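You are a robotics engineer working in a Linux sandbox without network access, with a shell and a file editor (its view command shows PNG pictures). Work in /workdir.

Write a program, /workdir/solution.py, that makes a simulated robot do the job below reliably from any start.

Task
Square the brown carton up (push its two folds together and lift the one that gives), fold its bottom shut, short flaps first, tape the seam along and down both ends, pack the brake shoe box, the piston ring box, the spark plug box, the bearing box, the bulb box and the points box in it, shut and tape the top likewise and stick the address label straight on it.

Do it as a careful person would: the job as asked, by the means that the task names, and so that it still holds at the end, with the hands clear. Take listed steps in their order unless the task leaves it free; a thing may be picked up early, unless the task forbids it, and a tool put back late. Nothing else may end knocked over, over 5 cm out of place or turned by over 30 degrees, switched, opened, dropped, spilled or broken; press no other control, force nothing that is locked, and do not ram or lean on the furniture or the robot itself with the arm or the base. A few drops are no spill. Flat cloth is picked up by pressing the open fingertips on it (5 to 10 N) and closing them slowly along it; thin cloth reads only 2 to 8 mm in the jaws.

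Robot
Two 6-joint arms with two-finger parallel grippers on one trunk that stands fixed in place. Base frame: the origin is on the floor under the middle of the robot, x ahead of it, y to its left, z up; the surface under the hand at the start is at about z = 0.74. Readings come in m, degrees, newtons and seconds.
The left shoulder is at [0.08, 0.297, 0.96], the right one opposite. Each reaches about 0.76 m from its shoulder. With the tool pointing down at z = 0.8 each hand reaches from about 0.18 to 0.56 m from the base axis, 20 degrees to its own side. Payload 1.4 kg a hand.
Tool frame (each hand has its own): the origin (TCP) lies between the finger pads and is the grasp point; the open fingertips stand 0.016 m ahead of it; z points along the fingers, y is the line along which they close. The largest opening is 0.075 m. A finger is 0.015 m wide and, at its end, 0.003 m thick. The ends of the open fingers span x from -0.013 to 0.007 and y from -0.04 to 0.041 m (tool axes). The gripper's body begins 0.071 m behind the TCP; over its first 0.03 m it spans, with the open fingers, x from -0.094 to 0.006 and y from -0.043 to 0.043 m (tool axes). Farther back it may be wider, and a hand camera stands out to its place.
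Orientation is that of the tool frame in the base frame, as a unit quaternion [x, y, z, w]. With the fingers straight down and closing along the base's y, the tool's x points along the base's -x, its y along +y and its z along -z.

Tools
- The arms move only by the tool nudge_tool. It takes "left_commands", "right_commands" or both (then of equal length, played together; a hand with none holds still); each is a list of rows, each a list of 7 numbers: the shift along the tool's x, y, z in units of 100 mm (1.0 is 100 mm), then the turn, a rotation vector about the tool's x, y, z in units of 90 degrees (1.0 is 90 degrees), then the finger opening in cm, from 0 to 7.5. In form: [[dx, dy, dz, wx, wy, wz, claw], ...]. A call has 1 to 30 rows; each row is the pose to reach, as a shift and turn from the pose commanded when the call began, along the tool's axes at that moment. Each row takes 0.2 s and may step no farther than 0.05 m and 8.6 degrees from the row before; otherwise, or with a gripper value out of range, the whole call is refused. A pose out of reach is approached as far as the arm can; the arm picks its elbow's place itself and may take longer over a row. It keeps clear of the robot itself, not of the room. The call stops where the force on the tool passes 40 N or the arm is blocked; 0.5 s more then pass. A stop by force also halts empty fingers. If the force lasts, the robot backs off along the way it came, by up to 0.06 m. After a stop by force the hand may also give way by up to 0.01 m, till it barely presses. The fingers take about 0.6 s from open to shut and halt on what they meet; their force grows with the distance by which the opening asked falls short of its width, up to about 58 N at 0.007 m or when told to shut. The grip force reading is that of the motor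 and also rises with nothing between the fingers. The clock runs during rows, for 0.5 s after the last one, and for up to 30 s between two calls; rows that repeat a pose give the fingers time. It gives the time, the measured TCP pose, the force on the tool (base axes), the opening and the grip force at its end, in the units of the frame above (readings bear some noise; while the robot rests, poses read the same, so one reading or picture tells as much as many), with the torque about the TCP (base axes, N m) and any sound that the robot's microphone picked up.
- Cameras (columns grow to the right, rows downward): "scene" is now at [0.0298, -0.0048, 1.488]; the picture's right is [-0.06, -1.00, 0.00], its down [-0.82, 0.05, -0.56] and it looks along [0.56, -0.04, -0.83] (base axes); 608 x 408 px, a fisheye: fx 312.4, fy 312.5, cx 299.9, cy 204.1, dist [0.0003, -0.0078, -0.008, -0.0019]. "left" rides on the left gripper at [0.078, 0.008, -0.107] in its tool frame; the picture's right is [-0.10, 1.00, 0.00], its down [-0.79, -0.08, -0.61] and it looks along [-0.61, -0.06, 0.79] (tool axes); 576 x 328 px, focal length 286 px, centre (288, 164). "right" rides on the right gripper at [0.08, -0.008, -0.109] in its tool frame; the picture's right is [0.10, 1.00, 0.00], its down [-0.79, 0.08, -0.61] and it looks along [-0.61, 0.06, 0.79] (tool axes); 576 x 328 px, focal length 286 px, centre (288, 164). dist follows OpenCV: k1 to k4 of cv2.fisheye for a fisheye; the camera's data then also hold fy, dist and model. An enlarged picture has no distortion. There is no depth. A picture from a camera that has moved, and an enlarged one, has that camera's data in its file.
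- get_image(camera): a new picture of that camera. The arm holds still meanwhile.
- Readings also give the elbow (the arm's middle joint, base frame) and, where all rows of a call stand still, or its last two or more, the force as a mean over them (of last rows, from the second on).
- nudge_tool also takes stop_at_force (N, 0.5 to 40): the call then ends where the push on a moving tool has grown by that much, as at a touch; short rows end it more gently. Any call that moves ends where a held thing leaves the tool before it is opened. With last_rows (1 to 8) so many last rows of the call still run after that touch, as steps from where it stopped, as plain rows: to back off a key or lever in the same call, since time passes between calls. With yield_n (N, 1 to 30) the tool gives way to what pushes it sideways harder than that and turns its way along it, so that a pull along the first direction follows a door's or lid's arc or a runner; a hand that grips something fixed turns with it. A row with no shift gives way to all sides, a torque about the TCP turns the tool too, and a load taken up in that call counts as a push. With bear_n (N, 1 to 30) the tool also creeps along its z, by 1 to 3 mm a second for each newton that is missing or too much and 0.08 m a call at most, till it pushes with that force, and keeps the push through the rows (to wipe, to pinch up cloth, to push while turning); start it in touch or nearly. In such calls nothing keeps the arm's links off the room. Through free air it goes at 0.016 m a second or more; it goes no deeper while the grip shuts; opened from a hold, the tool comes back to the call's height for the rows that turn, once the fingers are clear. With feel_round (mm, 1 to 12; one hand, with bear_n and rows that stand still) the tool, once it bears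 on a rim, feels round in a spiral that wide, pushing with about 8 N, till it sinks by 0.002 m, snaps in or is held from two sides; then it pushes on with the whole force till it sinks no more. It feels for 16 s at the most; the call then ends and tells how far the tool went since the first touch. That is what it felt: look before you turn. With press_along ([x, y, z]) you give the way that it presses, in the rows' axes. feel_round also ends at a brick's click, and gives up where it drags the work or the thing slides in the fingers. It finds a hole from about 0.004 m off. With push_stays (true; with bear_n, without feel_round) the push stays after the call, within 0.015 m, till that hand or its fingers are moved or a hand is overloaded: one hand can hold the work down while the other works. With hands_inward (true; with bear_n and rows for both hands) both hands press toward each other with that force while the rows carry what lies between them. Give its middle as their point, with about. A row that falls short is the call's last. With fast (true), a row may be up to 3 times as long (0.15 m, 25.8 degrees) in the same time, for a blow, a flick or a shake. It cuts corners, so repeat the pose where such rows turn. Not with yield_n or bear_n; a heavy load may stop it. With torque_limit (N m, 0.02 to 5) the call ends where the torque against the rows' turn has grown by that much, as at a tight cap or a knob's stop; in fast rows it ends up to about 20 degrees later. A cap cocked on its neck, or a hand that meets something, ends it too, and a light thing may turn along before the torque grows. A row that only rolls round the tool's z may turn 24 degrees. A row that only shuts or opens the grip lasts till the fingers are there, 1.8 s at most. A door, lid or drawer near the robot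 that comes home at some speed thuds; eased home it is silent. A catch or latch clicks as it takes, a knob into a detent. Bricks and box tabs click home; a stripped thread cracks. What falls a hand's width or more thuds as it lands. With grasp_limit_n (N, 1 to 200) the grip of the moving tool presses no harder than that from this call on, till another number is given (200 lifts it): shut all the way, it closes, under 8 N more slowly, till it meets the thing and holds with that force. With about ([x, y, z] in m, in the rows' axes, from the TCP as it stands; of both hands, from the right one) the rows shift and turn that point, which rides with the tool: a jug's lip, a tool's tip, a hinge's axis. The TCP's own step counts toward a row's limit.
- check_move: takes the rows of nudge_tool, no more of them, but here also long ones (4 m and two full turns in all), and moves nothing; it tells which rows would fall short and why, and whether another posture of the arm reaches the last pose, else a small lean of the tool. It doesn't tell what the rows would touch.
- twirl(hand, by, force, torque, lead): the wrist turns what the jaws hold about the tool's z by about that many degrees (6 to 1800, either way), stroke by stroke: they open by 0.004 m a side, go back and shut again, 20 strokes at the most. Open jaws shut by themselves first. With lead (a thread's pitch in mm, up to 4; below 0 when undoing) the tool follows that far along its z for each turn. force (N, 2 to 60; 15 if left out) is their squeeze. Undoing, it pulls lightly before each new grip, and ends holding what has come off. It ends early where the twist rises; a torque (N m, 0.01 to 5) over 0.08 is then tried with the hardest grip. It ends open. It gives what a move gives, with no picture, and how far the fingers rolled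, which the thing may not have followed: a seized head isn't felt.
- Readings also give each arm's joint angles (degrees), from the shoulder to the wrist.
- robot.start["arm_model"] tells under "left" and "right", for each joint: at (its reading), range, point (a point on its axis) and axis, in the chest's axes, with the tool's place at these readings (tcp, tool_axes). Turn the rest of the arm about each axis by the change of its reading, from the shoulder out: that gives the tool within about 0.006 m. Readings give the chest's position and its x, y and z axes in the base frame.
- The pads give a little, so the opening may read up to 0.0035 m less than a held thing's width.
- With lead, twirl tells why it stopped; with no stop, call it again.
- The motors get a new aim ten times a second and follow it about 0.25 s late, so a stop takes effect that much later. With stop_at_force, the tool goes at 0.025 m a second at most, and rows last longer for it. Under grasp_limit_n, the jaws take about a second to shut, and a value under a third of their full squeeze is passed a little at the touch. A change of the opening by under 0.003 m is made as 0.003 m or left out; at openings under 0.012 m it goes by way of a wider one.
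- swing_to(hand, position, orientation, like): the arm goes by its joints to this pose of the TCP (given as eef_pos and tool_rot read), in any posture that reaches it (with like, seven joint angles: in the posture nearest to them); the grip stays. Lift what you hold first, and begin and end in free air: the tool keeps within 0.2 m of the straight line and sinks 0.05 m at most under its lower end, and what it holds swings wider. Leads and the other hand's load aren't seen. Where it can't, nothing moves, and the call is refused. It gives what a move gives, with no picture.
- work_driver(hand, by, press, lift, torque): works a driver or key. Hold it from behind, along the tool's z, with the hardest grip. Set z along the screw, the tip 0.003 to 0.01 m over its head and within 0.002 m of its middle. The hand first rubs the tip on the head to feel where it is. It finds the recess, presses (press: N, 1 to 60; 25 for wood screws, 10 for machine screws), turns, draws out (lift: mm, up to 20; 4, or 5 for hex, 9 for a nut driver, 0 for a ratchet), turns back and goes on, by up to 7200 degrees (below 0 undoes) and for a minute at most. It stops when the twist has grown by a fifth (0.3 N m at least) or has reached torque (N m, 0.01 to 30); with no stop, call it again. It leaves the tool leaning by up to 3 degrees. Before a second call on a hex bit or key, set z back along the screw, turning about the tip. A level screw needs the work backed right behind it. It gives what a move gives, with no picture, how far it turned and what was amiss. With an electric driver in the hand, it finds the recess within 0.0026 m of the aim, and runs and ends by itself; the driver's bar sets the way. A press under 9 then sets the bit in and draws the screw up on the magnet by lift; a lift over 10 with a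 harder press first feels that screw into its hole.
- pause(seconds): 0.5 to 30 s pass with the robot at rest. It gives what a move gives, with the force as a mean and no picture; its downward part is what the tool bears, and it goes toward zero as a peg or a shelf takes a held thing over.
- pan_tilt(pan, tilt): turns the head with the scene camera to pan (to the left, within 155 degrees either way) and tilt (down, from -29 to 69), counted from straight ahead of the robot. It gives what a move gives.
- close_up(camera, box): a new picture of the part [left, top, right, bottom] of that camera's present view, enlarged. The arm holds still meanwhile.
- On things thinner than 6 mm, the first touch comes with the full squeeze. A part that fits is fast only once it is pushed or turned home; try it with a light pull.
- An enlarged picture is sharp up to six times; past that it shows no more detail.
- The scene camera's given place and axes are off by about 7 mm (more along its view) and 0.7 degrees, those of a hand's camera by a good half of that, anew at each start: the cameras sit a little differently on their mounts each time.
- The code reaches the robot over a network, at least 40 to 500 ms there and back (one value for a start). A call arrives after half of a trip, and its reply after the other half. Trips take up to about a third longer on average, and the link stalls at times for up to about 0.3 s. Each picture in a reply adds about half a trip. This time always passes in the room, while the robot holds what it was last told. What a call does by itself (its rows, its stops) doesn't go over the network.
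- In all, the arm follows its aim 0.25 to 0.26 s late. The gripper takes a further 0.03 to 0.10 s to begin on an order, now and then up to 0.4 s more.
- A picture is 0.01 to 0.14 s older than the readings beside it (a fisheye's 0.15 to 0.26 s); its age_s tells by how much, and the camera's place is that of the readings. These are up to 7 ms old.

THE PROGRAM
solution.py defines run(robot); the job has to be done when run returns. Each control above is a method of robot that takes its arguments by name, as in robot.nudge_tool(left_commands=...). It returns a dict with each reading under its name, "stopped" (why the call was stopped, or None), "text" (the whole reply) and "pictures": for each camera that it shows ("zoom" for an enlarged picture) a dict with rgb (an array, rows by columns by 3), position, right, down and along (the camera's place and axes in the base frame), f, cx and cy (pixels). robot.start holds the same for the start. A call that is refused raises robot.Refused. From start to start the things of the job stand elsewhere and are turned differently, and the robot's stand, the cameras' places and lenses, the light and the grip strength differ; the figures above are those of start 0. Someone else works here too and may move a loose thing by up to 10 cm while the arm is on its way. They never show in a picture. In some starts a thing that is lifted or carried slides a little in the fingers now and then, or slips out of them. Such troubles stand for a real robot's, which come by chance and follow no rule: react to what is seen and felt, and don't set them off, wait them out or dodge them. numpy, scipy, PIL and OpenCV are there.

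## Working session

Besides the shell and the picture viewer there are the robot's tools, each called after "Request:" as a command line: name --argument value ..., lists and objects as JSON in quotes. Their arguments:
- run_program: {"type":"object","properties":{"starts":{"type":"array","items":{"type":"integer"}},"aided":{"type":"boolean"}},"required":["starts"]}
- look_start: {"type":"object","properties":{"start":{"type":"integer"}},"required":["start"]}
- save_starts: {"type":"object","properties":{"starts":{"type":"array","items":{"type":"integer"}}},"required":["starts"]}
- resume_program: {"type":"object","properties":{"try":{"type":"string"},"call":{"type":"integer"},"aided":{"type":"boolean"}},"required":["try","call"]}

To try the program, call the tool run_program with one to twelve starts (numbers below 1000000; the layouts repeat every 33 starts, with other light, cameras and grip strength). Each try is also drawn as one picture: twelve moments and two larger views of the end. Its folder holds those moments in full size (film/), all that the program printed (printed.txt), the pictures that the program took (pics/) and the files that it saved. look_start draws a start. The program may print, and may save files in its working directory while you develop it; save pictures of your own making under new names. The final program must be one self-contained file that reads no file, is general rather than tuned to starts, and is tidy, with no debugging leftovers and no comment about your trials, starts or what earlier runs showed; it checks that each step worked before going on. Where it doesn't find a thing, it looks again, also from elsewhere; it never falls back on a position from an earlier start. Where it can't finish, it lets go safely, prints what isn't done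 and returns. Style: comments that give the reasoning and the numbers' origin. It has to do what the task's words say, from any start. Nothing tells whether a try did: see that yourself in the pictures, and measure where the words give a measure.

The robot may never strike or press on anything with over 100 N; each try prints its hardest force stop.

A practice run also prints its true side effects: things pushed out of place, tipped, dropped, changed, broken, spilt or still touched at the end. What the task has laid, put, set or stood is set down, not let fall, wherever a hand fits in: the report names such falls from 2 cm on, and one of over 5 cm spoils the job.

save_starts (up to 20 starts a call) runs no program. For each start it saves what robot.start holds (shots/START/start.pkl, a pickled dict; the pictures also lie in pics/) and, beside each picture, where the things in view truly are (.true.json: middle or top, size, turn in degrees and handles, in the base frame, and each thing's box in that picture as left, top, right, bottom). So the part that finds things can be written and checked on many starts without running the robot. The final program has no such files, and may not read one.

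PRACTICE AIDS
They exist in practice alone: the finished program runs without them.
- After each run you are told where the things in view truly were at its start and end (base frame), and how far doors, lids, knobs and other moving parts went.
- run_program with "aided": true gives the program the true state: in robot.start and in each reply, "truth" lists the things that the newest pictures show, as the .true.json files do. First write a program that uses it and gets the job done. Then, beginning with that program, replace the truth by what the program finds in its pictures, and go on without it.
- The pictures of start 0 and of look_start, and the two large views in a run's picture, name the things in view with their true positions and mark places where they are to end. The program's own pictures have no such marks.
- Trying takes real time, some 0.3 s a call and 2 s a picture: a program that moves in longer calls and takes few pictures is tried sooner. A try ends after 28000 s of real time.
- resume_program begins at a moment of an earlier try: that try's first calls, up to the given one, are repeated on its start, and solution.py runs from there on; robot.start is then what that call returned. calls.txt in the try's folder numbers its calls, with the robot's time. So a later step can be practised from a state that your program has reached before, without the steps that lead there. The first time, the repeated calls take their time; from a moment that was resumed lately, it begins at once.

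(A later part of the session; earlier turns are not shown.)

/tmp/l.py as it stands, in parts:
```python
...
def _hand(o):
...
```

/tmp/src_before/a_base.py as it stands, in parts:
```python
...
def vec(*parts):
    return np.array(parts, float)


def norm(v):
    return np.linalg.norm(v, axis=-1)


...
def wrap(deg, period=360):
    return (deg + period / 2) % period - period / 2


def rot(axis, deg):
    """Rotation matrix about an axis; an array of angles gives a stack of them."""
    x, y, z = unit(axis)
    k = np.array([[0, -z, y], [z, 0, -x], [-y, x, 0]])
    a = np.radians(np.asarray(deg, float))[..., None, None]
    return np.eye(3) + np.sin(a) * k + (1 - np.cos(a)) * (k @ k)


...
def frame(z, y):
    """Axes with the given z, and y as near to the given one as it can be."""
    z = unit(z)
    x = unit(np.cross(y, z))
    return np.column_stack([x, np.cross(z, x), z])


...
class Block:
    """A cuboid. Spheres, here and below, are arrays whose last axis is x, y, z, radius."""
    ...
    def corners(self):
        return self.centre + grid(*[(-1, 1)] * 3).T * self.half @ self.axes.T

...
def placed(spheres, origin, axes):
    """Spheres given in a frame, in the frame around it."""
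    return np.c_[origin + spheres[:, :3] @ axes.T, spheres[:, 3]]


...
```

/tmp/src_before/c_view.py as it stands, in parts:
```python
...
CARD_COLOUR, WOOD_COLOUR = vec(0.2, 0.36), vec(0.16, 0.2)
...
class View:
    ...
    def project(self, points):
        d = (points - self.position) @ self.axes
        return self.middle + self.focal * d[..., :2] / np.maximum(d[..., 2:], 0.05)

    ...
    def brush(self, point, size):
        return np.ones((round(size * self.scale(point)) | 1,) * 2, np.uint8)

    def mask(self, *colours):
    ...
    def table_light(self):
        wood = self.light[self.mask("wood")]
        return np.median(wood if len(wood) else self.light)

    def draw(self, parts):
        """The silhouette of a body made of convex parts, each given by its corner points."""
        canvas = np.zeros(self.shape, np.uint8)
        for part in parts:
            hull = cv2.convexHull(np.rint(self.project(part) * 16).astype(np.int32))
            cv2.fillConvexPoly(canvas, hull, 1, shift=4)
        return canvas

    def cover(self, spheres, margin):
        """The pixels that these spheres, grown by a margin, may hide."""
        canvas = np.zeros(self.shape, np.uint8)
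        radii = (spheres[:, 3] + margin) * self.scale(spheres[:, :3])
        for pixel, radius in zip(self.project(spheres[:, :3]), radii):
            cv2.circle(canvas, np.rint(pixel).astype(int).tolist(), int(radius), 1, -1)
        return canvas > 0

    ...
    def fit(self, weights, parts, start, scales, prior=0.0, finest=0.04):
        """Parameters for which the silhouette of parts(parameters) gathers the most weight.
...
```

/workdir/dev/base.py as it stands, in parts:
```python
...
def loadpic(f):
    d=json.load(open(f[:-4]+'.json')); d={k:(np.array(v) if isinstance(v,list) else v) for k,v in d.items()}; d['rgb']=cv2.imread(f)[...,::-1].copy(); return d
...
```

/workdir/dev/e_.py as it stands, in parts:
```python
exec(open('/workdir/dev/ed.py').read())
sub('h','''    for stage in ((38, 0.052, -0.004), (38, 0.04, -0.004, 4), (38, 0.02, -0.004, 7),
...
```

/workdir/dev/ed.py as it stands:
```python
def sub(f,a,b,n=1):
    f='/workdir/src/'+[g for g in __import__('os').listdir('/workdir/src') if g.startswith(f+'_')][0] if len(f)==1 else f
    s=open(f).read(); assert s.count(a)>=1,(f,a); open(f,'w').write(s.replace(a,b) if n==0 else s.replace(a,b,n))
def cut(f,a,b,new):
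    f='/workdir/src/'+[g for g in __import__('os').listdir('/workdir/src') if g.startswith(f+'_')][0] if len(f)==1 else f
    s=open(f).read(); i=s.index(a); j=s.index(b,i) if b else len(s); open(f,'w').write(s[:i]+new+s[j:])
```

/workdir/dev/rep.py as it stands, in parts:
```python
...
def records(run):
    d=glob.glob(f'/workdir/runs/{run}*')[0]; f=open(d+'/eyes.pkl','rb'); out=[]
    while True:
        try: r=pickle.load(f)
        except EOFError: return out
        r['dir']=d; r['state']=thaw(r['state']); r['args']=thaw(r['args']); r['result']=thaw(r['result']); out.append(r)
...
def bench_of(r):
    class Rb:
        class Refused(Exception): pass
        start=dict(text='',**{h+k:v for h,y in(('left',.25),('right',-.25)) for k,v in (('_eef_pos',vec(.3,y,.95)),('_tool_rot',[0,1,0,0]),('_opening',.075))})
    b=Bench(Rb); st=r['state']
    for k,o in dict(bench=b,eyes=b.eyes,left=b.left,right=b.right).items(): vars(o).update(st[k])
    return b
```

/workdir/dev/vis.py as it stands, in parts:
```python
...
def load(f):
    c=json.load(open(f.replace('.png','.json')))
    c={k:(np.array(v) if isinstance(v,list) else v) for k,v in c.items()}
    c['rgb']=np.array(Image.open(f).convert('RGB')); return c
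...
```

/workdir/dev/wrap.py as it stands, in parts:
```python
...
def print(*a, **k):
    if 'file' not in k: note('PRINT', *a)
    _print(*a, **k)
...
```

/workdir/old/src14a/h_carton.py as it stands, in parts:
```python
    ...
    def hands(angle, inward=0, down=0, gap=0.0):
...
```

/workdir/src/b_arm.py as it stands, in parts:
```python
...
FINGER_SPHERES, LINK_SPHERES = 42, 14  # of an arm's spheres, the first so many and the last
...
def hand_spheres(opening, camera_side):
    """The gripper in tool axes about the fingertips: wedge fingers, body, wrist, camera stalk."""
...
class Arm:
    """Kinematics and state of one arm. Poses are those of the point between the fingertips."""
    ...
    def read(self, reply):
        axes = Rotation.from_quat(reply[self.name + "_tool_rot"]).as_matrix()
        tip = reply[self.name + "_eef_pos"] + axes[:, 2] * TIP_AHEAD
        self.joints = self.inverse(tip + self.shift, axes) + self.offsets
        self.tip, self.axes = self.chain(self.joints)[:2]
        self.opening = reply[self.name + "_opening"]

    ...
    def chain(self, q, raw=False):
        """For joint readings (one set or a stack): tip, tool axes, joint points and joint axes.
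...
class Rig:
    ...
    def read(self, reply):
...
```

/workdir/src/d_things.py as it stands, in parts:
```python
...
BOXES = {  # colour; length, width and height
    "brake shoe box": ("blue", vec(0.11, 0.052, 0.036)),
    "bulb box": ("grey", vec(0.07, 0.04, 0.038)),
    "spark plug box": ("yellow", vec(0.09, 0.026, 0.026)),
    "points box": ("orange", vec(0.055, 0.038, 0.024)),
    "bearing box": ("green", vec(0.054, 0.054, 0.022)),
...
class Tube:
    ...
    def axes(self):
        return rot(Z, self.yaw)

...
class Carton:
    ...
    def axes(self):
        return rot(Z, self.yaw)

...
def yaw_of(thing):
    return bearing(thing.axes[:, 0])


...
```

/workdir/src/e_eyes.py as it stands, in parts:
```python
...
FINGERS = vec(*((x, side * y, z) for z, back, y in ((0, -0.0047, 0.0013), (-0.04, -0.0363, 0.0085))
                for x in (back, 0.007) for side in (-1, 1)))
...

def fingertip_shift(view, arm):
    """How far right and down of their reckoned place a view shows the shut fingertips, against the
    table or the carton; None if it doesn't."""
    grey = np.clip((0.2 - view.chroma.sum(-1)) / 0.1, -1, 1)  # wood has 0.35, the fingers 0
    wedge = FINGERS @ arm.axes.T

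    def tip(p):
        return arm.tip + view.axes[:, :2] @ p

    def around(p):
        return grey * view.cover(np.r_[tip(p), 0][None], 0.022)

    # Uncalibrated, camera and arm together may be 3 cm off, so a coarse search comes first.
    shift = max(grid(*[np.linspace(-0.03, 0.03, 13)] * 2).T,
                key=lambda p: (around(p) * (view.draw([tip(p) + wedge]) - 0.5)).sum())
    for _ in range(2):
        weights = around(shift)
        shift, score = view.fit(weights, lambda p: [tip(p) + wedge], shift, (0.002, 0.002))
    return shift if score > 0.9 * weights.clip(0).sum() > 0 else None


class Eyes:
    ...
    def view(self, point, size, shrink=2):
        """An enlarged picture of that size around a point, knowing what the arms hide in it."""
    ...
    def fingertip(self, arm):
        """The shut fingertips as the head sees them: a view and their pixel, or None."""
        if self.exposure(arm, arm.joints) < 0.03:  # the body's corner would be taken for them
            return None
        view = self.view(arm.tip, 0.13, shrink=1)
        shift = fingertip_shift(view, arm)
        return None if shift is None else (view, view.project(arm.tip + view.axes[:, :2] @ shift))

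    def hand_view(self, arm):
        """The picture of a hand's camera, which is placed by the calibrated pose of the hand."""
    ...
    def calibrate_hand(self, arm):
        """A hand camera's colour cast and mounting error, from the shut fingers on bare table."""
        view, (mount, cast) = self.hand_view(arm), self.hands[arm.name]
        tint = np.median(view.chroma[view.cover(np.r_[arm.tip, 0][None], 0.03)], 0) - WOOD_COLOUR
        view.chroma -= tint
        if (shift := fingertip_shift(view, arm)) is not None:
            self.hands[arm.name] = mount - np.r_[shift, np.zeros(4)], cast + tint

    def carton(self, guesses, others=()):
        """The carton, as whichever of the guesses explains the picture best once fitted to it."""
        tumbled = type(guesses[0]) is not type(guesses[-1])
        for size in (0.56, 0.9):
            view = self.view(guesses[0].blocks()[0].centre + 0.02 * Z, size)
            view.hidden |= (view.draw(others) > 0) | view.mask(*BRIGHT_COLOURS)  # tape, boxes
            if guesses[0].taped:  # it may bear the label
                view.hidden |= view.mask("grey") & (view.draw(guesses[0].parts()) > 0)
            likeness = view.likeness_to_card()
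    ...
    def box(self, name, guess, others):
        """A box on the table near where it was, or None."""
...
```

Request:
run_program --starts '[87,54,90,95]' --aided true

```text
start 87: the program ran to its end; ended at 255 s after 197 calls; force stops 0; side effects: none; picture: runs/134_start87/film.png
truly, at the start (base frame, m): brown carton middle [0.478, 0.155, 0.742], turned -90.0 degrees; brake shoe box middle [0.607, 0.514, 0.758], turned 86.0 degrees; brown carton inside top [0.433, 0.155, 0.818], turned -90.0 degrees; piston ring box middle [0.657, 0.238, 0.749], turned 84.0 degrees; spark plug box middle [0.489, 0.457, 0.753], turned -58.0 degrees; bearing box middle [0.698, 0.428, 0.751], turned 22.0 degrees; bulb box middle [0.361, 0.434, 0.759], turned -78.0 degrees; points box middle [0.658, 0.156, 0.752], turned 68.0 degrees; address label middle [0.593, -0.325, 0.815], turned -90.0 degrees; brown carton back bottom flap middle [0.389, 0.005, 0.751], turned to 0.0 degrees (shut 90.0, open 0.0); brown carton left bottom flap middle [0.393, 0.19, 0.748], turned to 0.0 degrees (shut 90.0, open 0.0); brown carton front bottom flap middle [0.389, 0.155, 0.742], turned to 0.0 degrees (shut 90.0, open 0.0); brown carton back wall middle [0.478, 0.005, 0.751], turned to 178.0 degrees (shut 90.0, open 0.0); brown carton left wall middle [0.478, 0.19, 0.748], turned to 2.0 degrees (shut 90.0, open 0.0); brown carton back top flap middle [0.567, 0.005, 0.751], turned to 0.0 degrees (shut 90.0, open 0.0); brown carton left top flap middle [0.563, 0.19, 0.748], turned to 0.0 degrees (shut 90.0, open 0.0)
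truly, at the end (base frame, m): brown carton middle [0.478, 0.155, 0.742], turned -90.0 degrees; brake shoe box middle [0.598, 0.511, 0.758], turned 90.0 degrees; brown carton inside top [0.433, 0.155, 0.818], turned -90.0 degrees; piston ring box middle [0.657, 0.238, 0.749], turned 84.0 degrees; spark plug box middle [0.483, 0.455, 0.753], turned -64.0 degrees; bearing box middle [0.698, 0.428, 0.751], turned 22.0 degrees; bulb box middle [0.361, 0.434, 0.759], turned -78.0 degrees; points box middle [0.653, 0.159, 0.752], turned 62.0 degrees; address label middle [0.593, -0.325, 0.815], turned -90.0 degrees; label feeder middle [0.619, -0.325, 0.777], turned -90.0 degrees; red tape gun middle [0.512, -0.198, 0.769], turned 5.0 degrees; brown carton left wall middle [0.478, 0.19, 0.748], turned to 2.0 degrees (shut 90.0, open 0.0); brown carton left bottom flap middle [0.393, 0.19, 0.748], turned to 0.0 degrees (shut 90.0, open 0.0); brown carton left top flap middle [0.563, 0.19, 0.748], turned to 0.0 degrees (shut 90.0, open 0.0)
truly, parts that move: brown carton back bottom flap turns from 90 (shut) to 0 (open) degrees: 0 at the start, 0 to 0 on the way, 0 at the end; brown carton left bottom flap turns from 90 (shut) to 0 (open) degrees: 0 at the start, 0 to 0 on the way, 0 at the end; brown carton front bottom flap turns from 90 (shut) to 0 (open) degrees: 0 at the start, 0 to 0 on the way, 0 at the end; brown carton back wall turns from 90 (shut) to 0 (open) degrees: 178 at the start, 178 to 178 on the way, 178 at the end; brown carton left wall turns from 90 (shut) to 0 (open) degrees: 2 at the start, 2 to 2 on the way, 2 at the end; brown carton back top flap turns from 90 (shut) to 0 (open) degrees: 0 at the start, 0 to 0 on the way, 0 at the end; brown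 carton left top flap turns from 90 (shut) to 0 (open) degrees: 0 at the start, 0 to 0 on the way, 0 at the end; brown carton front top flap turns from 90 (shut) to 0 (open) degrees: 0 at the start, 0 to 0 on the way, 0 at the end
the piston ring box has moved
calls 197 t 255.5 real 205

start 54: the program ran to its end; ended at 269 s after 199 calls; force stops 0; side effects: none; picture: runs/134_start54/film.png
truly, at the start (base frame, m): brown carton middle [0.478, 0.155, 0.742], turned -90.0 degrees; brake shoe box middle [0.607, 0.514, 0.758], turned 86.0 degrees; brown carton inside top [0.433, 0.155, 0.818], turned -90.0 degrees; piston ring box middle [0.657, 0.238, 0.749], turned 84.0 degrees; spark plug box middle [0.489, 0.457, 0.753], turned -58.0 degrees; bearing box middle [0.698, 0.428, 0.751], turned 22.0 degrees; bulb box middle [0.361, 0.434, 0.759], turned -78.0 degrees; points box middle [0.658, 0.156, 0.752], turned 68.0 degrees; address label middle [0.593, -0.325, 0.815], turned -90.0 degrees; brown carton back bottom flap middle [0.389, 0.005, 0.751], turned to 0.0 degrees (shut 90.0, open 0.0); brown carton left bottom flap middle [0.393, 0.19, 0.748], turned to 0.0 degrees (shut 90.0, open 0.0); brown carton front bottom flap middle [0.389, 0.155, 0.742], turned to 0.0 degrees (shut 90.0, open 0.0); brown carton back wall middle [0.478, 0.005, 0.751], turned to 178.0 degrees (shut 90.0, open 0.0); brown carton left wall middle [0.478, 0.19, 0.748], turned to 2.0 degrees (shut 90.0, open 0.0); brown carton back top flap middle [0.567, 0.005, 0.751], turned to 0.0 degrees (shut 90.0, open 0.0); red tape gun middle [0.512, -0.198, 0.769], turned 5.0 degrees
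truly, at the end (base frame, m): brown carton middle [0.478, 0.155, 0.742], turned -90.0 degrees; brake shoe box middle [0.6, 0.511, 0.758], turned 91.0 degrees; brown carton inside top [0.433, 0.155, 0.818], turned -90.0 degrees; piston ring box middle [0.657, 0.238, 0.749], turned 84.0 degrees; spark plug box middle [0.489, 0.457, 0.753], turned -59.0 degrees; bearing box middle [0.698, 0.428, 0.751], turned 22.0 degrees; bulb box middle [0.36, 0.434, 0.759], turned -77.0 degrees; points box middle [0.658, 0.156, 0.752], turned 68.0 degrees; address label middle [0.593, -0.325, 0.815], turned -90.0 degrees; label feeder middle [0.619, -0.325, 0.777], turned -90.0 degrees; red tape gun middle [0.512, -0.198, 0.769], turned 5.0 degrees; brown carton left wall middle [0.478, 0.19, 0.748], turned to 2.0 degrees (shut 90.0, open 0.0); brown carton left bottom flap middle [0.393, 0.19, 0.748], turned to 0.0 degrees (shut 90.0, open 0.0); brown carton left top flap middle [0.563, 0.19, 0.748], turned to 0.0 degrees (shut 90.0, open 0.0)
truly, parts that move: brown carton back bottom flap turns from 90 (shut) to 0 (open) degrees: 0 at the start, 0 to 0 on the way, 0 at the end; brown carton left bottom flap turns from 90 (shut) to 0 (open) degrees: 0 at the start, 0 to 0 on the way, 0 at the end; brown carton front bottom flap turns from 90 (shut) to 0 (open) degrees: 0 at the start, 0 to 0 on the way, 0 at the end; brown carton back wall turns from 90 (shut) to 0 (open) degrees: 178 at the start, 178 to 178 on the way, 178 at the end; brown carton left wall turns from 90 (shut) to 0 (open) degrees: 2 at the start, 2 to 2 on the way, 2 at the end; brown carton back top flap turns from 90 (shut) to 0 (open) degrees: 0 at the start, 0 to 0 on the way, 0 at the end; brown carton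 left top flap turns from 90 (shut) to 0 (open) degrees: 0 at the start, 0 to 0 on the way, 0 at the end; brown carton front top flap turns from 90 (shut) to 0 (open) degrees: 0 at the start, 0 to 0 on the way, 0 at the end
the piston ring box has moved
calls 199 t 269.1 real 210

start 90: the program ran to its end; ended at 376 s after 208 calls; force stops 0; side effects: none; picture: runs/134_start90/film.png
truly, at the start (base frame, m): brake shoe box middle [0.493, 0.427, 0.758], turned -103.0 degrees; brown carton inside top [0.4, 0.112, 0.818], turned -121.0 degrees; piston ring box middle [0.37, 0.323, 0.749], turned -113.0 degrees; spark plug box middle [0.508, 0.254, 0.753], turned 160.0 degrees; bearing box middle [0.35, 0.511, 0.751], turned -159.0 degrees; bulb box middle [0.628, 0.448, 0.759], turned -116.0 degrees; points box middle [0.262, 0.398, 0.752], turned -108.0 degrees; address label middle [0.501, -0.401, 0.815], turned -82.0 degrees; brown carton back bottom flap middle [0.285, 0.006, 0.751], turned to 0.0 degrees (shut 90.0, open 0.0); brown carton right bottom flap middle [0.27, -0.026, 0.744], turned to -0.0 degrees (shut 90.0, open 0.0); brown carton back wall middle [0.361, -0.04, 0.751], turned to 178.0 degrees (shut 90.0, open 0.0); brown carton back top flap middle [0.437, -0.085, 0.751], turned to 0.0 degrees (shut 90.0, open 0.0); brown carton front bottom flap middle [0.362, 0.135, 0.742], turned to 0.0 degrees (shut 90.0, open 0.0); brown carton left bottom flap middle [0.383, 0.163, 0.748], turned to 0.0 degrees (shut 90.0, open 0.0); brown carton left wall middle [0.456, 0.119, 0.748], turned to 2.0 degrees (shut 90.0, open 0.0); brown carton front top flap middle [0.514, 0.043, 0.742], turned to 0.0 degrees (shut 90.0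, open 0.0)
truly, at the end (base frame, m): brown carton middle [0.438, 0.089, 0.742], turned -121.0 degrees; brake shoe box middle [0.491, 0.427, 0.758], turned -103.0 degrees; brown carton inside top [0.4, 0.112, 0.818], turned -121.0 degrees; piston ring box middle [0.37, 0.323, 0.749], turned -113.0 degrees; spark plug box middle [0.508, 0.254, 0.753], turned 160.0 degrees; bearing box middle [0.35, 0.51, 0.751], turned -159.0 degrees; bulb box middle [0.688, 0.397, 0.759], turned -121.0 degrees; points box middle [0.262, 0.398, 0.752], turned -108.0 degrees; address label middle [0.501, -0.401, 0.815], turned -82.0 degrees; label feeder middle [0.526, -0.397, 0.777], turned -82.0 degrees; red tape gun middle [0.409, -0.249, 0.769], turned -1.0 degrees
truly, parts that move: brown carton back bottom flap turns from 90 (shut) to 0 (open) degrees: 0 at the start, 0 to 0 on the way, 0 at the end; brown carton right bottom flap turns from 90 (shut) to 0 (open) degrees: -0 at the start, -0 to -0 on the way, -0 at the end; brown carton back wall turns from 90 (shut) to 0 (open) degrees: 178 at the start, 178 to 178 on the way, 178 at the end; brown carton back top flap turns from 90 (shut) to 0 (open) degrees: 0 at the start, 0 to 0 on the way, 0 at the end; brown carton front bottom flap turns from 90 (shut) to 0 (open) degrees: 0 at the start, 0 to 0 on the way, 0 at the end; brown carton left bottom flap turns from 90 (shut) to 0 (open) degrees: 0 at the start, 0 to 0 on the way, 0 at the end; brown carton left wall turns from 90 (shut) to 0 (open) degrees: 2 at the start, 2 to 2 on the way, 2 at the end; brown carton front top flap turns from 90 (shut) to 0 (open) degrees: 0 at the start, 0 to 0 on the way, 0 at the end
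the bulb box has moved
a pose was out of reach
calls 208 t 376.1 real 262

start 95: the program ran to its end; ended at 341 s after 214 calls; force stops 0; side effects: none; picture: runs/134_start95/film.png
truly, at the start (base frame, m): brown carton middle [0.407, -0.025, 0.742], turned -91.0 degrees; brake shoe box middle [0.46, 0.313, 0.758], turned -173.0 degrees; brown carton inside top [0.362, -0.025, 0.818], turned -91.0 degrees; piston ring box middle [0.302, 0.195, 0.749], turned 46.0 degrees; spark plug box middle [0.564, 0.112, 0.753], turned 167.0 degrees; bearing box middle [0.406, 0.21, 0.751], turned -102.0 degrees; bulb box middle [0.275, 0.33, 0.759], turned 54.0 degrees; points box middle [0.611, 0.213, 0.752], turned -56.0 degrees; address label middle [0.603, -0.498, 0.815], turned -74.0 degrees; brown carton front bottom flap middle [0.318, -0.024, 0.742], turned to 0.0 degrees (shut 90.0, open 0.0); brown carton left bottom flap middle [0.322, 0.011, 0.748], turned to 0.0 degrees (shut 90.0, open 0.0); brown carton back bottom flap middle [0.317, -0.174, 0.751], turned to 0.0 degrees (shut 90.0, open 0.0); brown carton left wall middle [0.407, 0.01, 0.748], turned to 2.0 degrees (shut 90.0, open 0.0); brown carton back wall middle [0.406, -0.175, 0.751], turned to 178.0 degrees (shut 90.0, open 0.0); brown carton left top flap middle [0.492, 0.009, 0.748], turned to 0.0 degrees (shut 90.0, open 0.0); brown carton front top flap middle [0.496, -0.026, 0.742], turned to 0.0 degrees (shut 90.0, open 0.0)
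truly, at the end (base frame, m): brake shoe box middle [0.46, 0.313, 0.758], turned -173.0 degrees; brown carton inside top [0.362, -0.025, 0.818], turned -91.0 degrees; piston ring box middle [0.302, 0.195, 0.749], turned 46.0 degrees; spark plug box middle [0.564, 0.112, 0.753], turned 167.0 degrees; bearing box middle [0.406, 0.21, 0.751], turned -102.0 degrees; bulb box middle [0.275, 0.33, 0.759], turned 54.0 degrees; points box middle [0.611, 0.214, 0.752], turned -57.0 degrees; address label middle [0.603, -0.498, 0.815], turned -74.0 degrees; red tape gun middle [0.39, -0.367, 0.769], turned -8.0 degrees; brown carton back top flap middle [0.494, -0.176, 0.751], turned to 0.0 degrees (shut 90.0, open 0.0); brown carton back wall middle [0.406, -0.175, 0.751], turned to 178.0 degrees (shut 90.0, open 0.0); steel plate middle [0.493, 0.59, 0.753], turned -60.0 degrees; label feeder middle [0.628, -0.49, 0.777], turned -74.0 degrees; brown carton back bottom flap middle [0.317, -0.174, 0.751], turned to 0.0 degrees (shut 90.0, open 0.0); plate rest middle [0.418, 0.59, 0.746], turned -90.0 degrees
truly, parts that move: brown carton front bottom flap turns from 90 (shut) to 0 (open) degrees: 0 at the start, 0 to 0 on the way, 0 at the end; brown carton left bottom flap turns from 90 (shut) to 0 (open) degrees: 0 at the start, 0 to 0 on the way, 0 at the end; brown carton back bottom flap turns from 90 (shut) to 0 (open) degrees: 0 at the start, 0 to 0 on the way, 0 at the end; brown carton left wall turns from 90 (shut) to 0 (open) degrees: 2 at the start, 2 to 2 on the way, 2 at the end; brown carton back wall turns from 90 (shut) to 0 (open) degrees: 178 at the start, 178 to 178 on the way, 178 at the end; brown carton left top flap turns from 90 (shut) to 0 (open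) degrees: 0 at the start, 0 to 0 on the way, 0 at the end; brown carton front top flap turns from 90 (shut) to 0 (open) degrees: 0 at the start, 0 to 0 on the way, 0 at the end; brown carton back top flap turns from 90 (shut) to 0 (open) degrees: 0 at the start, 0 to 0 on the way, 0 at the end
calls 214 t 341.1 real 250
```

```bash
cd /workdir; for s in 87 90 95; do echo == $s; grep -a "HAND" runs/134_start$s/log.txt | sed -E 's/ +/ /g' | cut -d' ' -f5- | tr '\n' ';'; echo; grep -a "OFFSET" runs/134_start$s/log.txt | sed -E 's/ +/ /g; s/\. / /g; s/\.\]/]/g; s/^ //' | cut -d' ' -f4- | awk '{if(NR%2)printf "%s | ",$0; else {sub(/\[[^[]*$/,""); print}}'; done; python -c "
import cv2,glob,numpy as np
fs=sorted(glob.glob('runs/134_start87/o*_hand.jpg'))[:16]
ims=[cv2.imread(f) for f in fs]; ims+=[ims[0]*0]*(16-len(ims))
cv2.imwrite('v/m.png',np.vstack([np.hstack(ims[4*k:4*k+4]) for k in range(4)]))"
```

```text
== 87
left [ 0.4 -5.5] [-0.005 -0.011];left [ 0.4 -5.5] [-0.005 -0.011];right [0. 0.] [0. 0.];right [0. 0.] [0. 0.];
l bra [32 -0] y-1 q0.80 [-14 67 35 62 119 70] | l bra [38 1] y-6 q0.76 
l bra [34 -0] y-5 q0.69 [ -28 65 43 58 63 -103] | l bra [37 -5] y-4 q0.70 
l bul [5 4] y-4 q0.95 [-24 16 122 35 100 78] | l bul [5 4] y-4 q0.97 
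l bul [ 7 10] y-1 q0.96 [ -45 31 111 53 44 -108] | l bul [ 3 11] y-3 q0.63 
l spa [11 9] y-4 q0.94 [-26 39 88 45 71 -83] | l spa [9 8] y-2 q0.94 
l spa [-1 13] y-4 q0.57 [ -6 47 83 52 140 100] | l spa [ 7 -9] y-6 q0.71 
l poi [18 -9] y-3 q0.65 [ 20 65 43 44 123 65] | l poi [34 -3] y2 q0.62 
l bea [18 2] y-8 q0.78 [-10 52 80 -10 100 7] | l bea [30 0] y-32 q0.47 
l pis [ 32 -12] y-8 q0.66 [ 6 70 36 51 91 1] | l pis [ 37 -13] y-6 q0.64 
l pis [ 38 -24] y-11 q0.67 [ -6 75 32 56 38 -75] | == 90
left [0. 0.] [0. 0.];left [0. 0.] [0. 0.];left [0. 0.] [0. 0.];right [0. 0.] [0. 0.];right [0. 0.] [0. 0.];right [0. 0.] [0. 0.];
l bra [0 0] y1 q0.96 [-14 45 77 56 99 62] | l bra [ 1 -1] y1 q0.97 
l bra [-1 2] y1 q0.92 [ -22 55 59 75 66 -106] | l bra [-1 4] y1 q0.97 
l bul [ 60 -44] y-4 q0.95 [-16 70 33 61 90 58] | l spa [0 1] y1 q0.95 
l spa [0 2] y1 q0.93 [ 5 40 101 21 86 -15] | l spa [-33 13] y2 q0.79 
l spa [111 -68] y29 q0.00 [ 3 32 140 -39 86 -5] | l poi [-3 -2] y1 q0.91 
l poi [-5 -7] y4 q0.79 [-18 8 153 9 107 52] | l poi [-2 1] y2 q0.94 
l poi [-3 2] y2 q0.95 [ -25 15 142 31 78 -114] | l bea [-4 -0] y1 q0.98 
l bea [-4 0] y1 q0.97 [-34 42 99 41 91 -13] | l bea [-4 -1] y2 q0.98 
l bea [-4 2] y2 q0.80 [ -52 44 104 47 43 -107] | l pis [-2 -2] y2 q0.98 
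l pis [-2 -2] y2 q0.94 [ -9 32 117 33 91 57] | == 95
left [ 3.1 -2.4] [-0.031 -0.067];left [ 3.1 -2.4] [-0.031 -0.067];left [ 3.1 -2.4] [-0.031 -0.067];right [0. 0.] [0. 0.];right [0. 0.] [0. 0.];
l bra [-1 0] y4 q0.93 [ -2 26 107 34 91 5] | l bra [-2 0] y4 q0.88 
l bra [ 5 -1] y4 q0.83 [ 5 12 148 -31 107 14] | l bra [-3 -9] y-6 q0.59 
l bul [-1 -0] y3 q0.85 [ -7 -7 147 30 97 47] | l bul [-2 -0] y4 q0.81 
l bul [-4 7] y2 q0.92 [ -3 13 129 54 82 -108] | l bul [-4 7] y2 q0.84 
l spa [ 1 -3] y2 q0.92 [22 47 74 36 93 9] | l spa [ 0 -2] y2 q0.77 
l spa [ 5 -2] y3 q0.93 [14 69 35 69 75 22] | l spa [ 4 -3] y1 q0.86 
l poi [ 8 -6] y4 q0.93 [ 11 56 58 47 107 63] | l poi [ 6 -8] y4 q0.83 
l bea [ 2 -4] y2 q0.96 [ 9 26 112 39 90 88] | l bea [ 2 -5] y1 q0.89 
l bea [7 0] y0 q0.89 [ 35 29 115 38 142 96] | l bea [-1 -2] y10 q0.68 
l pis [-2 -0] y2 q0.94 [ 18 12 132 33 90 63] | l pis [-2 -1] y4 q0.89 
l pis [-5 5] y-2 q0.78 [ 1 -3 164 -13 46 -51] | l pis [-38 103] y22 q0.00 
```

View /workdir/v/m.png

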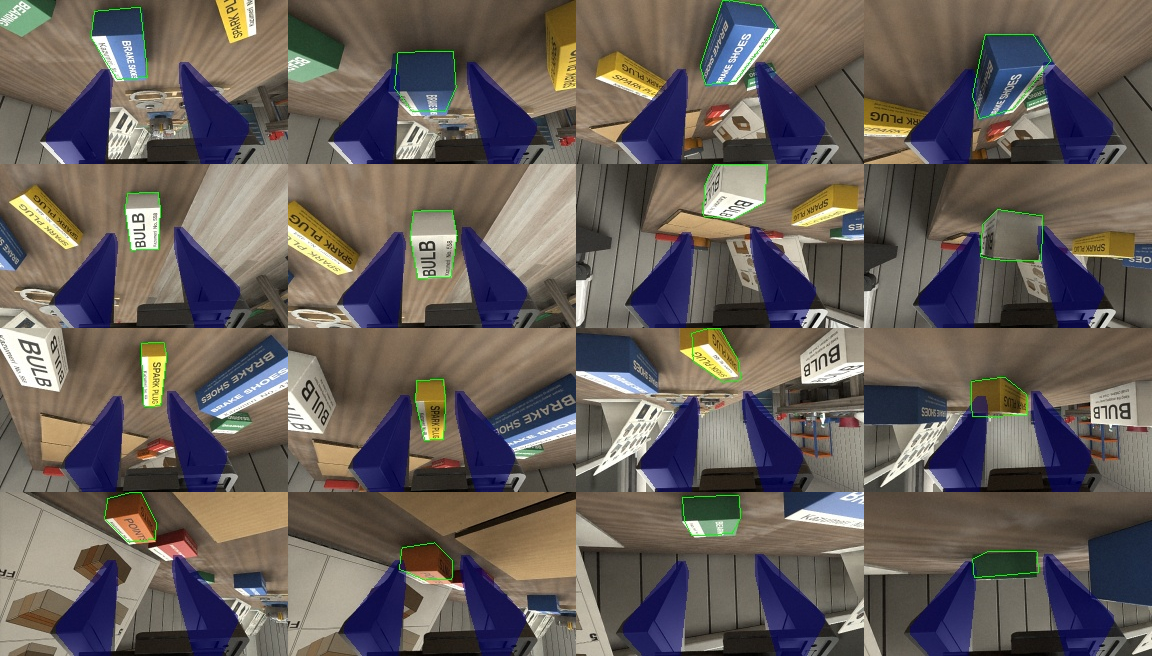

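```bash
cd /workdir/dev; cat > hv.py <<'EOF'
exec(open('/workdir/dev/rep.py').read())
@lru_cache
def hsums(d): return {int(cv2.imread(f).sum()):f for f in glob.glob(d+'/pics/*_left.png')+glob.glob(d+'/pics/*_right.png')}
def hview(r,b,arm,hands=None):
    p=loadpic(hsums(r['dir'])[r['views'][-1][0]])
    b.rig.robot.get_image=lambda camera:dict(text='',pictures={camera:p})
    if hands is not None: b.eyes.hands[arm.name]=hands
    return b.eyes.hand_view(arm)
EOF
cat > s_.py <<'EOF'
exec(open('hv.py').read())
import traceback
try: rs=records('134_start87')
except Exception: traceback.print_exc(limit=1)
print([r['name'] for r in rs][:60])
EOF
timeout 300 python s_.py 2>&1 | tail -5; grep -a -A3 Traceback ../runs/134_start87/log.txt | head -8;  grep -a Error ../runs/134_start87/log.txt | sort | uniq -c
```

```text
['carton', 'label', 'box', 'box', 'box', 'box', 'box', 'box', 'gun', 'fingertip', 'calibrate_hand', 'fingertip', 'calibrate_hand', 'fingertip', 'fingertip', 'fingertip', 'fingertip', 'fingertip', 'fingertip', 'calibrate_hand', 'fingertip', 'calibrate_hand', 'fingertip', 'fingertip', 'fingertip', 'fingertip', 'fingertip', 'carton', 'label', 'box', 'box', 'box', 'box', 'box', 'box', 'gun', 'box', 'box', 'box_offset', 'box_offset', 'box', 'box_offset', 'box_offset', 'box', 'box', 'box_offset', 'box_offset', 'box', 'box_offset', 'box_offset', 'box', 'box', 'box_offset', 'box_offset', 'box', 'box_offset', 'box_offset', 'box', 'box', 'box_offset']
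```

```bash
cd /workdir/dev; cat > s_.py <<'EOF'
exec(open('hv.py').read())
tiles=[]
for s in (87,90,95):
  for r in [r for r in records(f'134_start{s}') if r['name']=='calibrate_hand']:
    b=bench_of(r); arm=getattr(b,r['args'][0].name); v=hview(r,b,arm,(np.zeros(6),np.zeros(2)))
    im=v.picture['rgb'][...,::-1].copy()
    c=cv2.convexHull(np.rint(v.project(arm.tip+FINGERS@arm.axes.T)*2+.5).astype(np.int32)); cv2.drawContours(im,[c],0,(0,255,0))
    tint = np.median(v.chroma[v.cover(np.r_[arm.tip, 0][None], 0.03)], 0) - WOOD_COLOUR
    g=np.clip((0.2 - (v.chroma-tint).sum(-1)) / 0.1, -1, 1); g=cv2.resize((g*127+127).astype('u1'),None,fx=2,fy=2)
    tiles.append(np.vstack([im[80:200,240:340],np.dstack([g]*3)[80:200,240:340]]))
cv2.imwrite('/workdir/v/m.png',np.hstack(tiles[:13]))
EOF
timeout 300 python s_.py 2>&1 | tail -5
```

```text
Traceback (most recent call last):
  File "/workdir/dev/s_.py", line 5, in <module>
    b=bench_of(r); arm=getattr(b,r['args'][0].name); v=hview(r,b,arm,(np.zeros(6),np.zeros(2)))
                                 ^^^^^^^^^^^^^^^^^
AttributeError: 'tuple' object has no attribute 'name'
```

View /workdir/v/m.png

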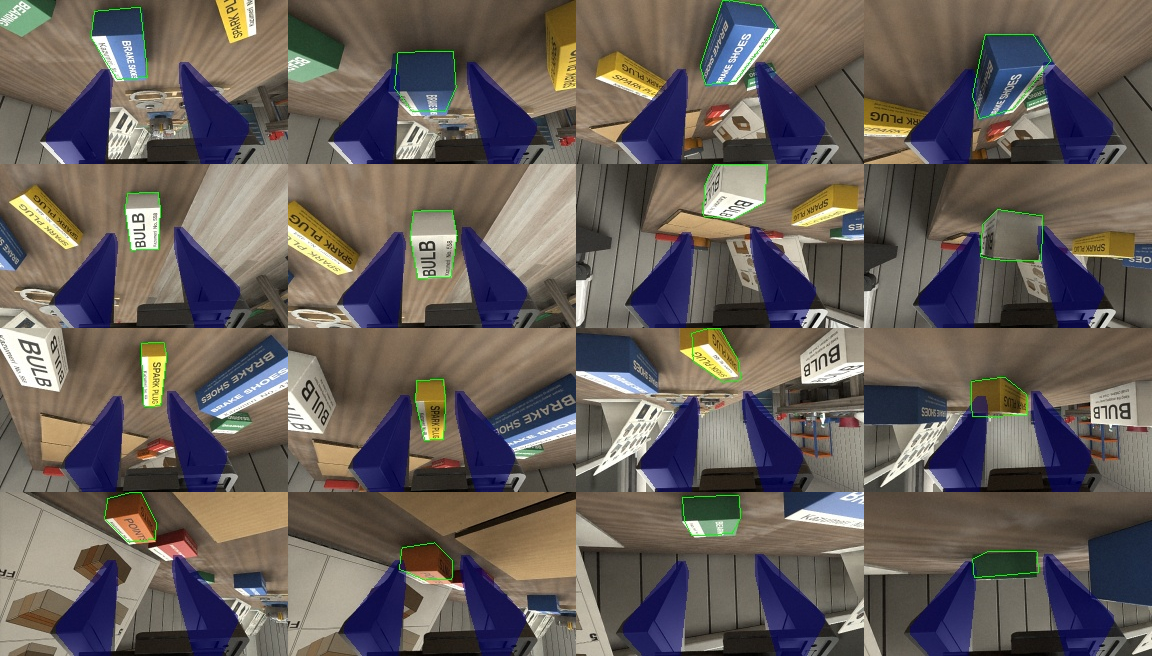

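```bash
cd /workdir/dev; sed -i "s/r\['args'\]\[0\].name/r['args'][0][1]/" s_.py; timeout 300 python s_.py 2>&1 | tail -5 && python -c "
import cv2; print(cv2.imread('/workdir/v/m.png').shape)"
```

```text
(240, 1300, 3)
```

View /workdir/v/m.png

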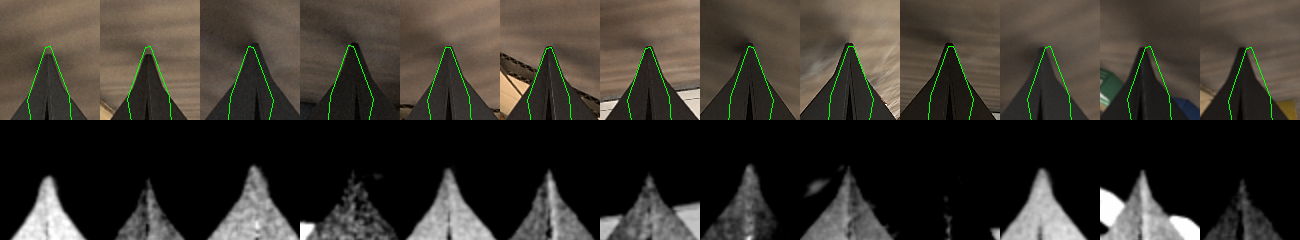

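```bash
cd /workdir/dev; cat > s2.py <<'EOF'
exec(open('/workdir/dev/ed.py').read())
sub('e','''def fingertip_shift(view, arm):
    """How far right and down of their reckoned place a view shows the shut fingertips, against the
    table or the carton; None if it doesn't."""
    grey = np.clip((0.2 - view.chroma.sum(-1)) / 0.1, -1, 1)  # wood has 0.35, the fingers 0
    wedge = FINGERS @ arm.axes.T
''','''def fingertip_shift(view, arm, likeness):
    """How far right and down of their reckoned place a view shows the shut fingertips, or None.
    The likeness is above 0 where a pixel looks like the fingers."""
    wedge = FINGERS @ arm.axes.T
''')
sub('e','return grey * view.cover(','return likeness.clip(-1, 1) * view.cover(')
sub('e','''        shift = fingertip_shift(view, arm)
''','''        shift = fingertip_shift(view, arm, (0.2 - view.chroma.sum(-1)) / 0.1)  # wood has 0.35
''')
cut('e','''        tint = np.median(view.chroma[view.cover''','''    def carton(self, guesses''','''        table = view.cover(np.r_[arm.tip, 0][None], 0.03)
        fingers = view.draw([arm.tip + FINGERS @ arm.axes.T]) > 0
        tone = view.light + view.chroma.sum(-1)  # the fingers are both darker and greyer
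        level = (np.median(tone[table & ~fingers]) + np.median(tone[table & fingers])) / 2
        if (shift := fingertip_shift(view, arm, (level - tone) / 0.1)) is not None:
            mount = mount - np.r_[shift, np.zeros(4)]
        self.hands[arm.name] = mount, cast + np.median(view.chroma[table & ~fingers], 0) - WOOD_COLOUR

''')
EOF
python s2.py; cat > s_.py <<'EOF'
exec(open('hv.py').read())
data={}
for s in (87,54,90,95):
  rs=records(f'134_start{s}'); H={}
  for r in [r for r in rs if r['name']=='calibrate_hand']:
    b=bench_of(r); arm=getattr(b,r['args'][0][1]); v=hview(r,b,arm,(np.zeros(6),np.zeros(2))); b.eyes.calibrate_hand(arm)
    h=b.eyes.hands[arm.name]; print(arm.name[0],(h[0][:2]*1e3).round(1),h[1].round(2),end=' '); H.setdefault(arm.name,h)
  print(); data[s]=[]
  for r in [r for r in rs if r['name']=='box_offset']:
    b=bench_of(r); arm=getattr(b,r['args'][0][1]); name,box=r['args'][1:]
    if arm.tip[2]<0.775 or arm.side<0: continue
    v=hview(r,b,arm,H[arm.name]); t=r['truth'][name]
    fingers = placed(hand_spheres(arm.opening, arm.side)[:FINGER_SPHERES], arm.tip, arm.axes)
    v.hidden = cv2.dilate(v.draw([fingers[::2, :3], fingers[1::2, :3]]), v.brush(arm.tip, 0.008)) > 0
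    col=BOXES[name][0]; w=np.where(v.mask(col),1,np.where(v.mask('wood','card'),-1,0.3*(v.light>v.table_light()+.3)))*~v.hidden
    f=lambda p:[Block(p[:3],rot(Z,p[3]),box.half).corners()]
    p,sc=v.fit(w,f,np.r_[box.centre+r['result'],yaw_of(box)],(.004,.004,.004,4))
    for it in range(2):
        ax=frame(p[:3]-v.position,Z); c=p[:3].copy(); g=lambda u:f(np.r_[c+ax@u[:3],u[3]])
        u,sc=v.fit(w,g,np.r_[0,0,0,p[3]],(.002,.002,.008,4)); p=np.r_[c+ax@u[:3],u[3]]
    q=sc/v.draw(f(p)).sum(); d=p[:3]-t['centre']
    if q>.6 and norm(d)<.06: data[s].append((arm.joints,arm.tip-d,wrap(p[3]-t['yaw'],90),arm.axes))
    if s==87: print(name[:3],arm.joints.round(),'true-model',(-d*1e3).round(),'true-raw',((arm.tip-d-arm.chain(arm.joints,raw=True)[0])*1e3).round(),round(q,2))
pickle.dump(data,open('/tmp/hd.pkl','wb'))
EOF
timeout 500 python s_.py 2>&1 | tail -25
```

```text
l [ 0.5 -2.8] [-0.   -0.01] l [ 0.  -3.8] [-0.01 -0.02] r [0. 0.] [-0.03 -0.08] r [-1.6  1.4] [-0.03 -0.07] 
bra [-14.  67.  35.  62. 119.  70.] true-model [-25.   5.  -9.] true-raw [-21.  -0. -15.] 0.8
bra [ -28.   65.   43.   58.   63. -103.] true-model [-27.   0. -10.] true-raw [-20. -10. -17.] 0.79
bul [-24.  16. 122.  35. 100.  78.] true-model [-2. -5. -3.] true-raw [  1. -12.  -6.] 0.99
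bul [ -45.   31.  111.   53.   44. -108.] true-model [-5. -9. -2.] true-raw [  6. -20.   3.] 0.98
spa [-26.  39.  88.  45.  71. -83.] true-model [-7. -7. -4.] true-raw [ -2. -16.  -7.] 0.79
spa [ -6.  47.  83.  52. 140. 100.] true-model [-3.  3. -2.] true-raw [ 1.  2. -4.] 0.64
poi [ 20.  65.  43.  44. 123.  65.] true-model [-9. 10. -9.] true-raw [ -8.  16. -20.] 0.84
bea [-10.  52.  80. -10. 100.   7.] true-model [-7. -0. -6.] true-raw [  0.  -5. -24.] 0.84
pis [ 6. 70. 36. 51. 91.  1.] true-model [-19.  10. -12.] true-raw [-19.  11. -19.] 0.84
pis [ -6.  75.  32.  56.  38. -75.] true-model [-25.   3. -13.] true-raw [-22.   0. -18.] 0.82
l [2.7 2.1] [ 0.01 -0.05] l [2.4 0.4] [ 0.01 -0.06] r [ 0. -4.] [-0.02 -0.08] r [ 0.  -4.5] [-0.01 -0.07] 
l [-0.2  0.5] [ 0.02 -0.04] l [0. 0.] [ 0.02 -0.03] l [-0.2  0.2] [ 0.02 -0.03] r [0. 0.] [-0.02 -0.01] r [1.  1.4] [-0.04 -0.04] r [1.  1.9] [-0.02 -0.02] 
l [0. 0.] [-0.03 -0.06] l [0. 0.] [-0.02 -0.05] l [ 3.4 -0.5] [-0.03 -0.06] r [0. 0.] [-0.04 -0.06] r [ 3.4 -2. ] [-0.04 -0.07] 
```

```bash
cd /workdir/dev; cat > s3.py <<'EOF'
exec(open('hv.py').read())
data=pickle.load(open('/tmp/hd.pkl','rb')); a=Arm('left')
for s,D in data.items():
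    Q=vec(*[d[0] for d in D]); P=vec(*[d[1] for d in D])
    print(s,len(D),[l for l in open(f'/workdir/runs/134_start{s}/log.txt') if 'mount' in l][0].split('(array(')[1][:95])
    for nm,sc in (('joints',vec(5,5,5,5,5,0,0,0,0)),('shift',vec(.4,.4,.4,3,1,0,.03,.03,.03)),('both',vec(5,5,5,5,5,0,.03,.03,.03))):
        def f(x):
            p=x*sc; return np.r_[((a.chain(Q+p[:6],raw=True)[0]+p[6:]-P)/.002).ravel(),x]
        r=least_squares(f,np.zeros(9),loss='soft_l1'); p=r.x*sc
        print('  ',nm,p[:5].round(1),(p[6:]*1e3).round(),'rms',(np.sqrt((r.fun[:-9].reshape(-1,3)**2).mean(0))*2).round(1),'cost',round(r.cost,1))
EOF
timeout 500 python s3.py 2>&1 | tail -25
```

```text
87 10 [ 0.7  ,  0.073,  0.536,  4.383, -0.687,  0.   ]), array([22.476,  8.017,  0.896])), 
   joints [-0.1  5.4 -8.3  9.2  0.1] [0. 0. 0.] rms [ 3.7 10.6  3. ] cost 51.6
   shift [ 0.2  0.6 -0.4  9.   0.1] [27.  6. -5.] rms [8.9 2.7 4.2] cost 47.2
   both [-1.2  2.8 -7.2 14.1  0.7] [ 21.  -9. -16.] rms [4.7 4.3 4.8] cost 35.0
54 10 [ 0.636,  0.143,  0.57 ,  4.354, -0.526,  0.   ]), array([22.824,  7.089,  1.208])), 
   joints [-0.2  4.9 -7.8  9.6 -0.8] [0. 0. 0.] rms [3.6 9.3 2.7] cost 49.0
   shift [ 0.1  0.5 -2.3 11.2 -1. ] [ 20.   9. -11.] rms [7.6 5.2 4.5] cost 58.3
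   both [-1.1  2.8 -7.3 13.9 -0.5] [ 15.  -5. -15.] rms [5.1 5.7 4.1] cost 42.7
90 9 [ 0.035, -0.421,  0.156, -2.424, -0.872,  0.   ]), array([-10.222,   3.666,   0.041])), 
   joints [ 0.6 -0.2 -1.1  0.7  2.1] [0. 0. 0.] rms [3.8 4.1 2.2] cost 18.4
   shift [ 0.3  0.1 -0.4 -2.  -0. ] [-9.  3.  4.] rms [5.2 2.4 1.1] cost 13.7
   both [ 0.5  0.8 -1.5 -1.2  0.2] [-11.   3.   4.] rms [4.8 1.9 0.8] cost 11.5
95 11 [ 0.143, -0.46 ,  0.971,  2.078, -0.319,  0.   ]), array([14.083,  2.579, -1.455])), 
   joints [-1.5  0.6 -0.9  1.9 -1.7] [0. 0. 0.] rms [5.5 3.5 1.7] cost 26.7
   shift [-0.7  0.1 -0.1  1.8 -1.2] [5. 3. 0.] rms [5.6 3.6 1.7] cost 29.3
   both [-1.4  0.4 -1.   2.4 -1.7] [ 2.  0. -1.] rms [5.4 3.5 1.6] cost 26.2
```

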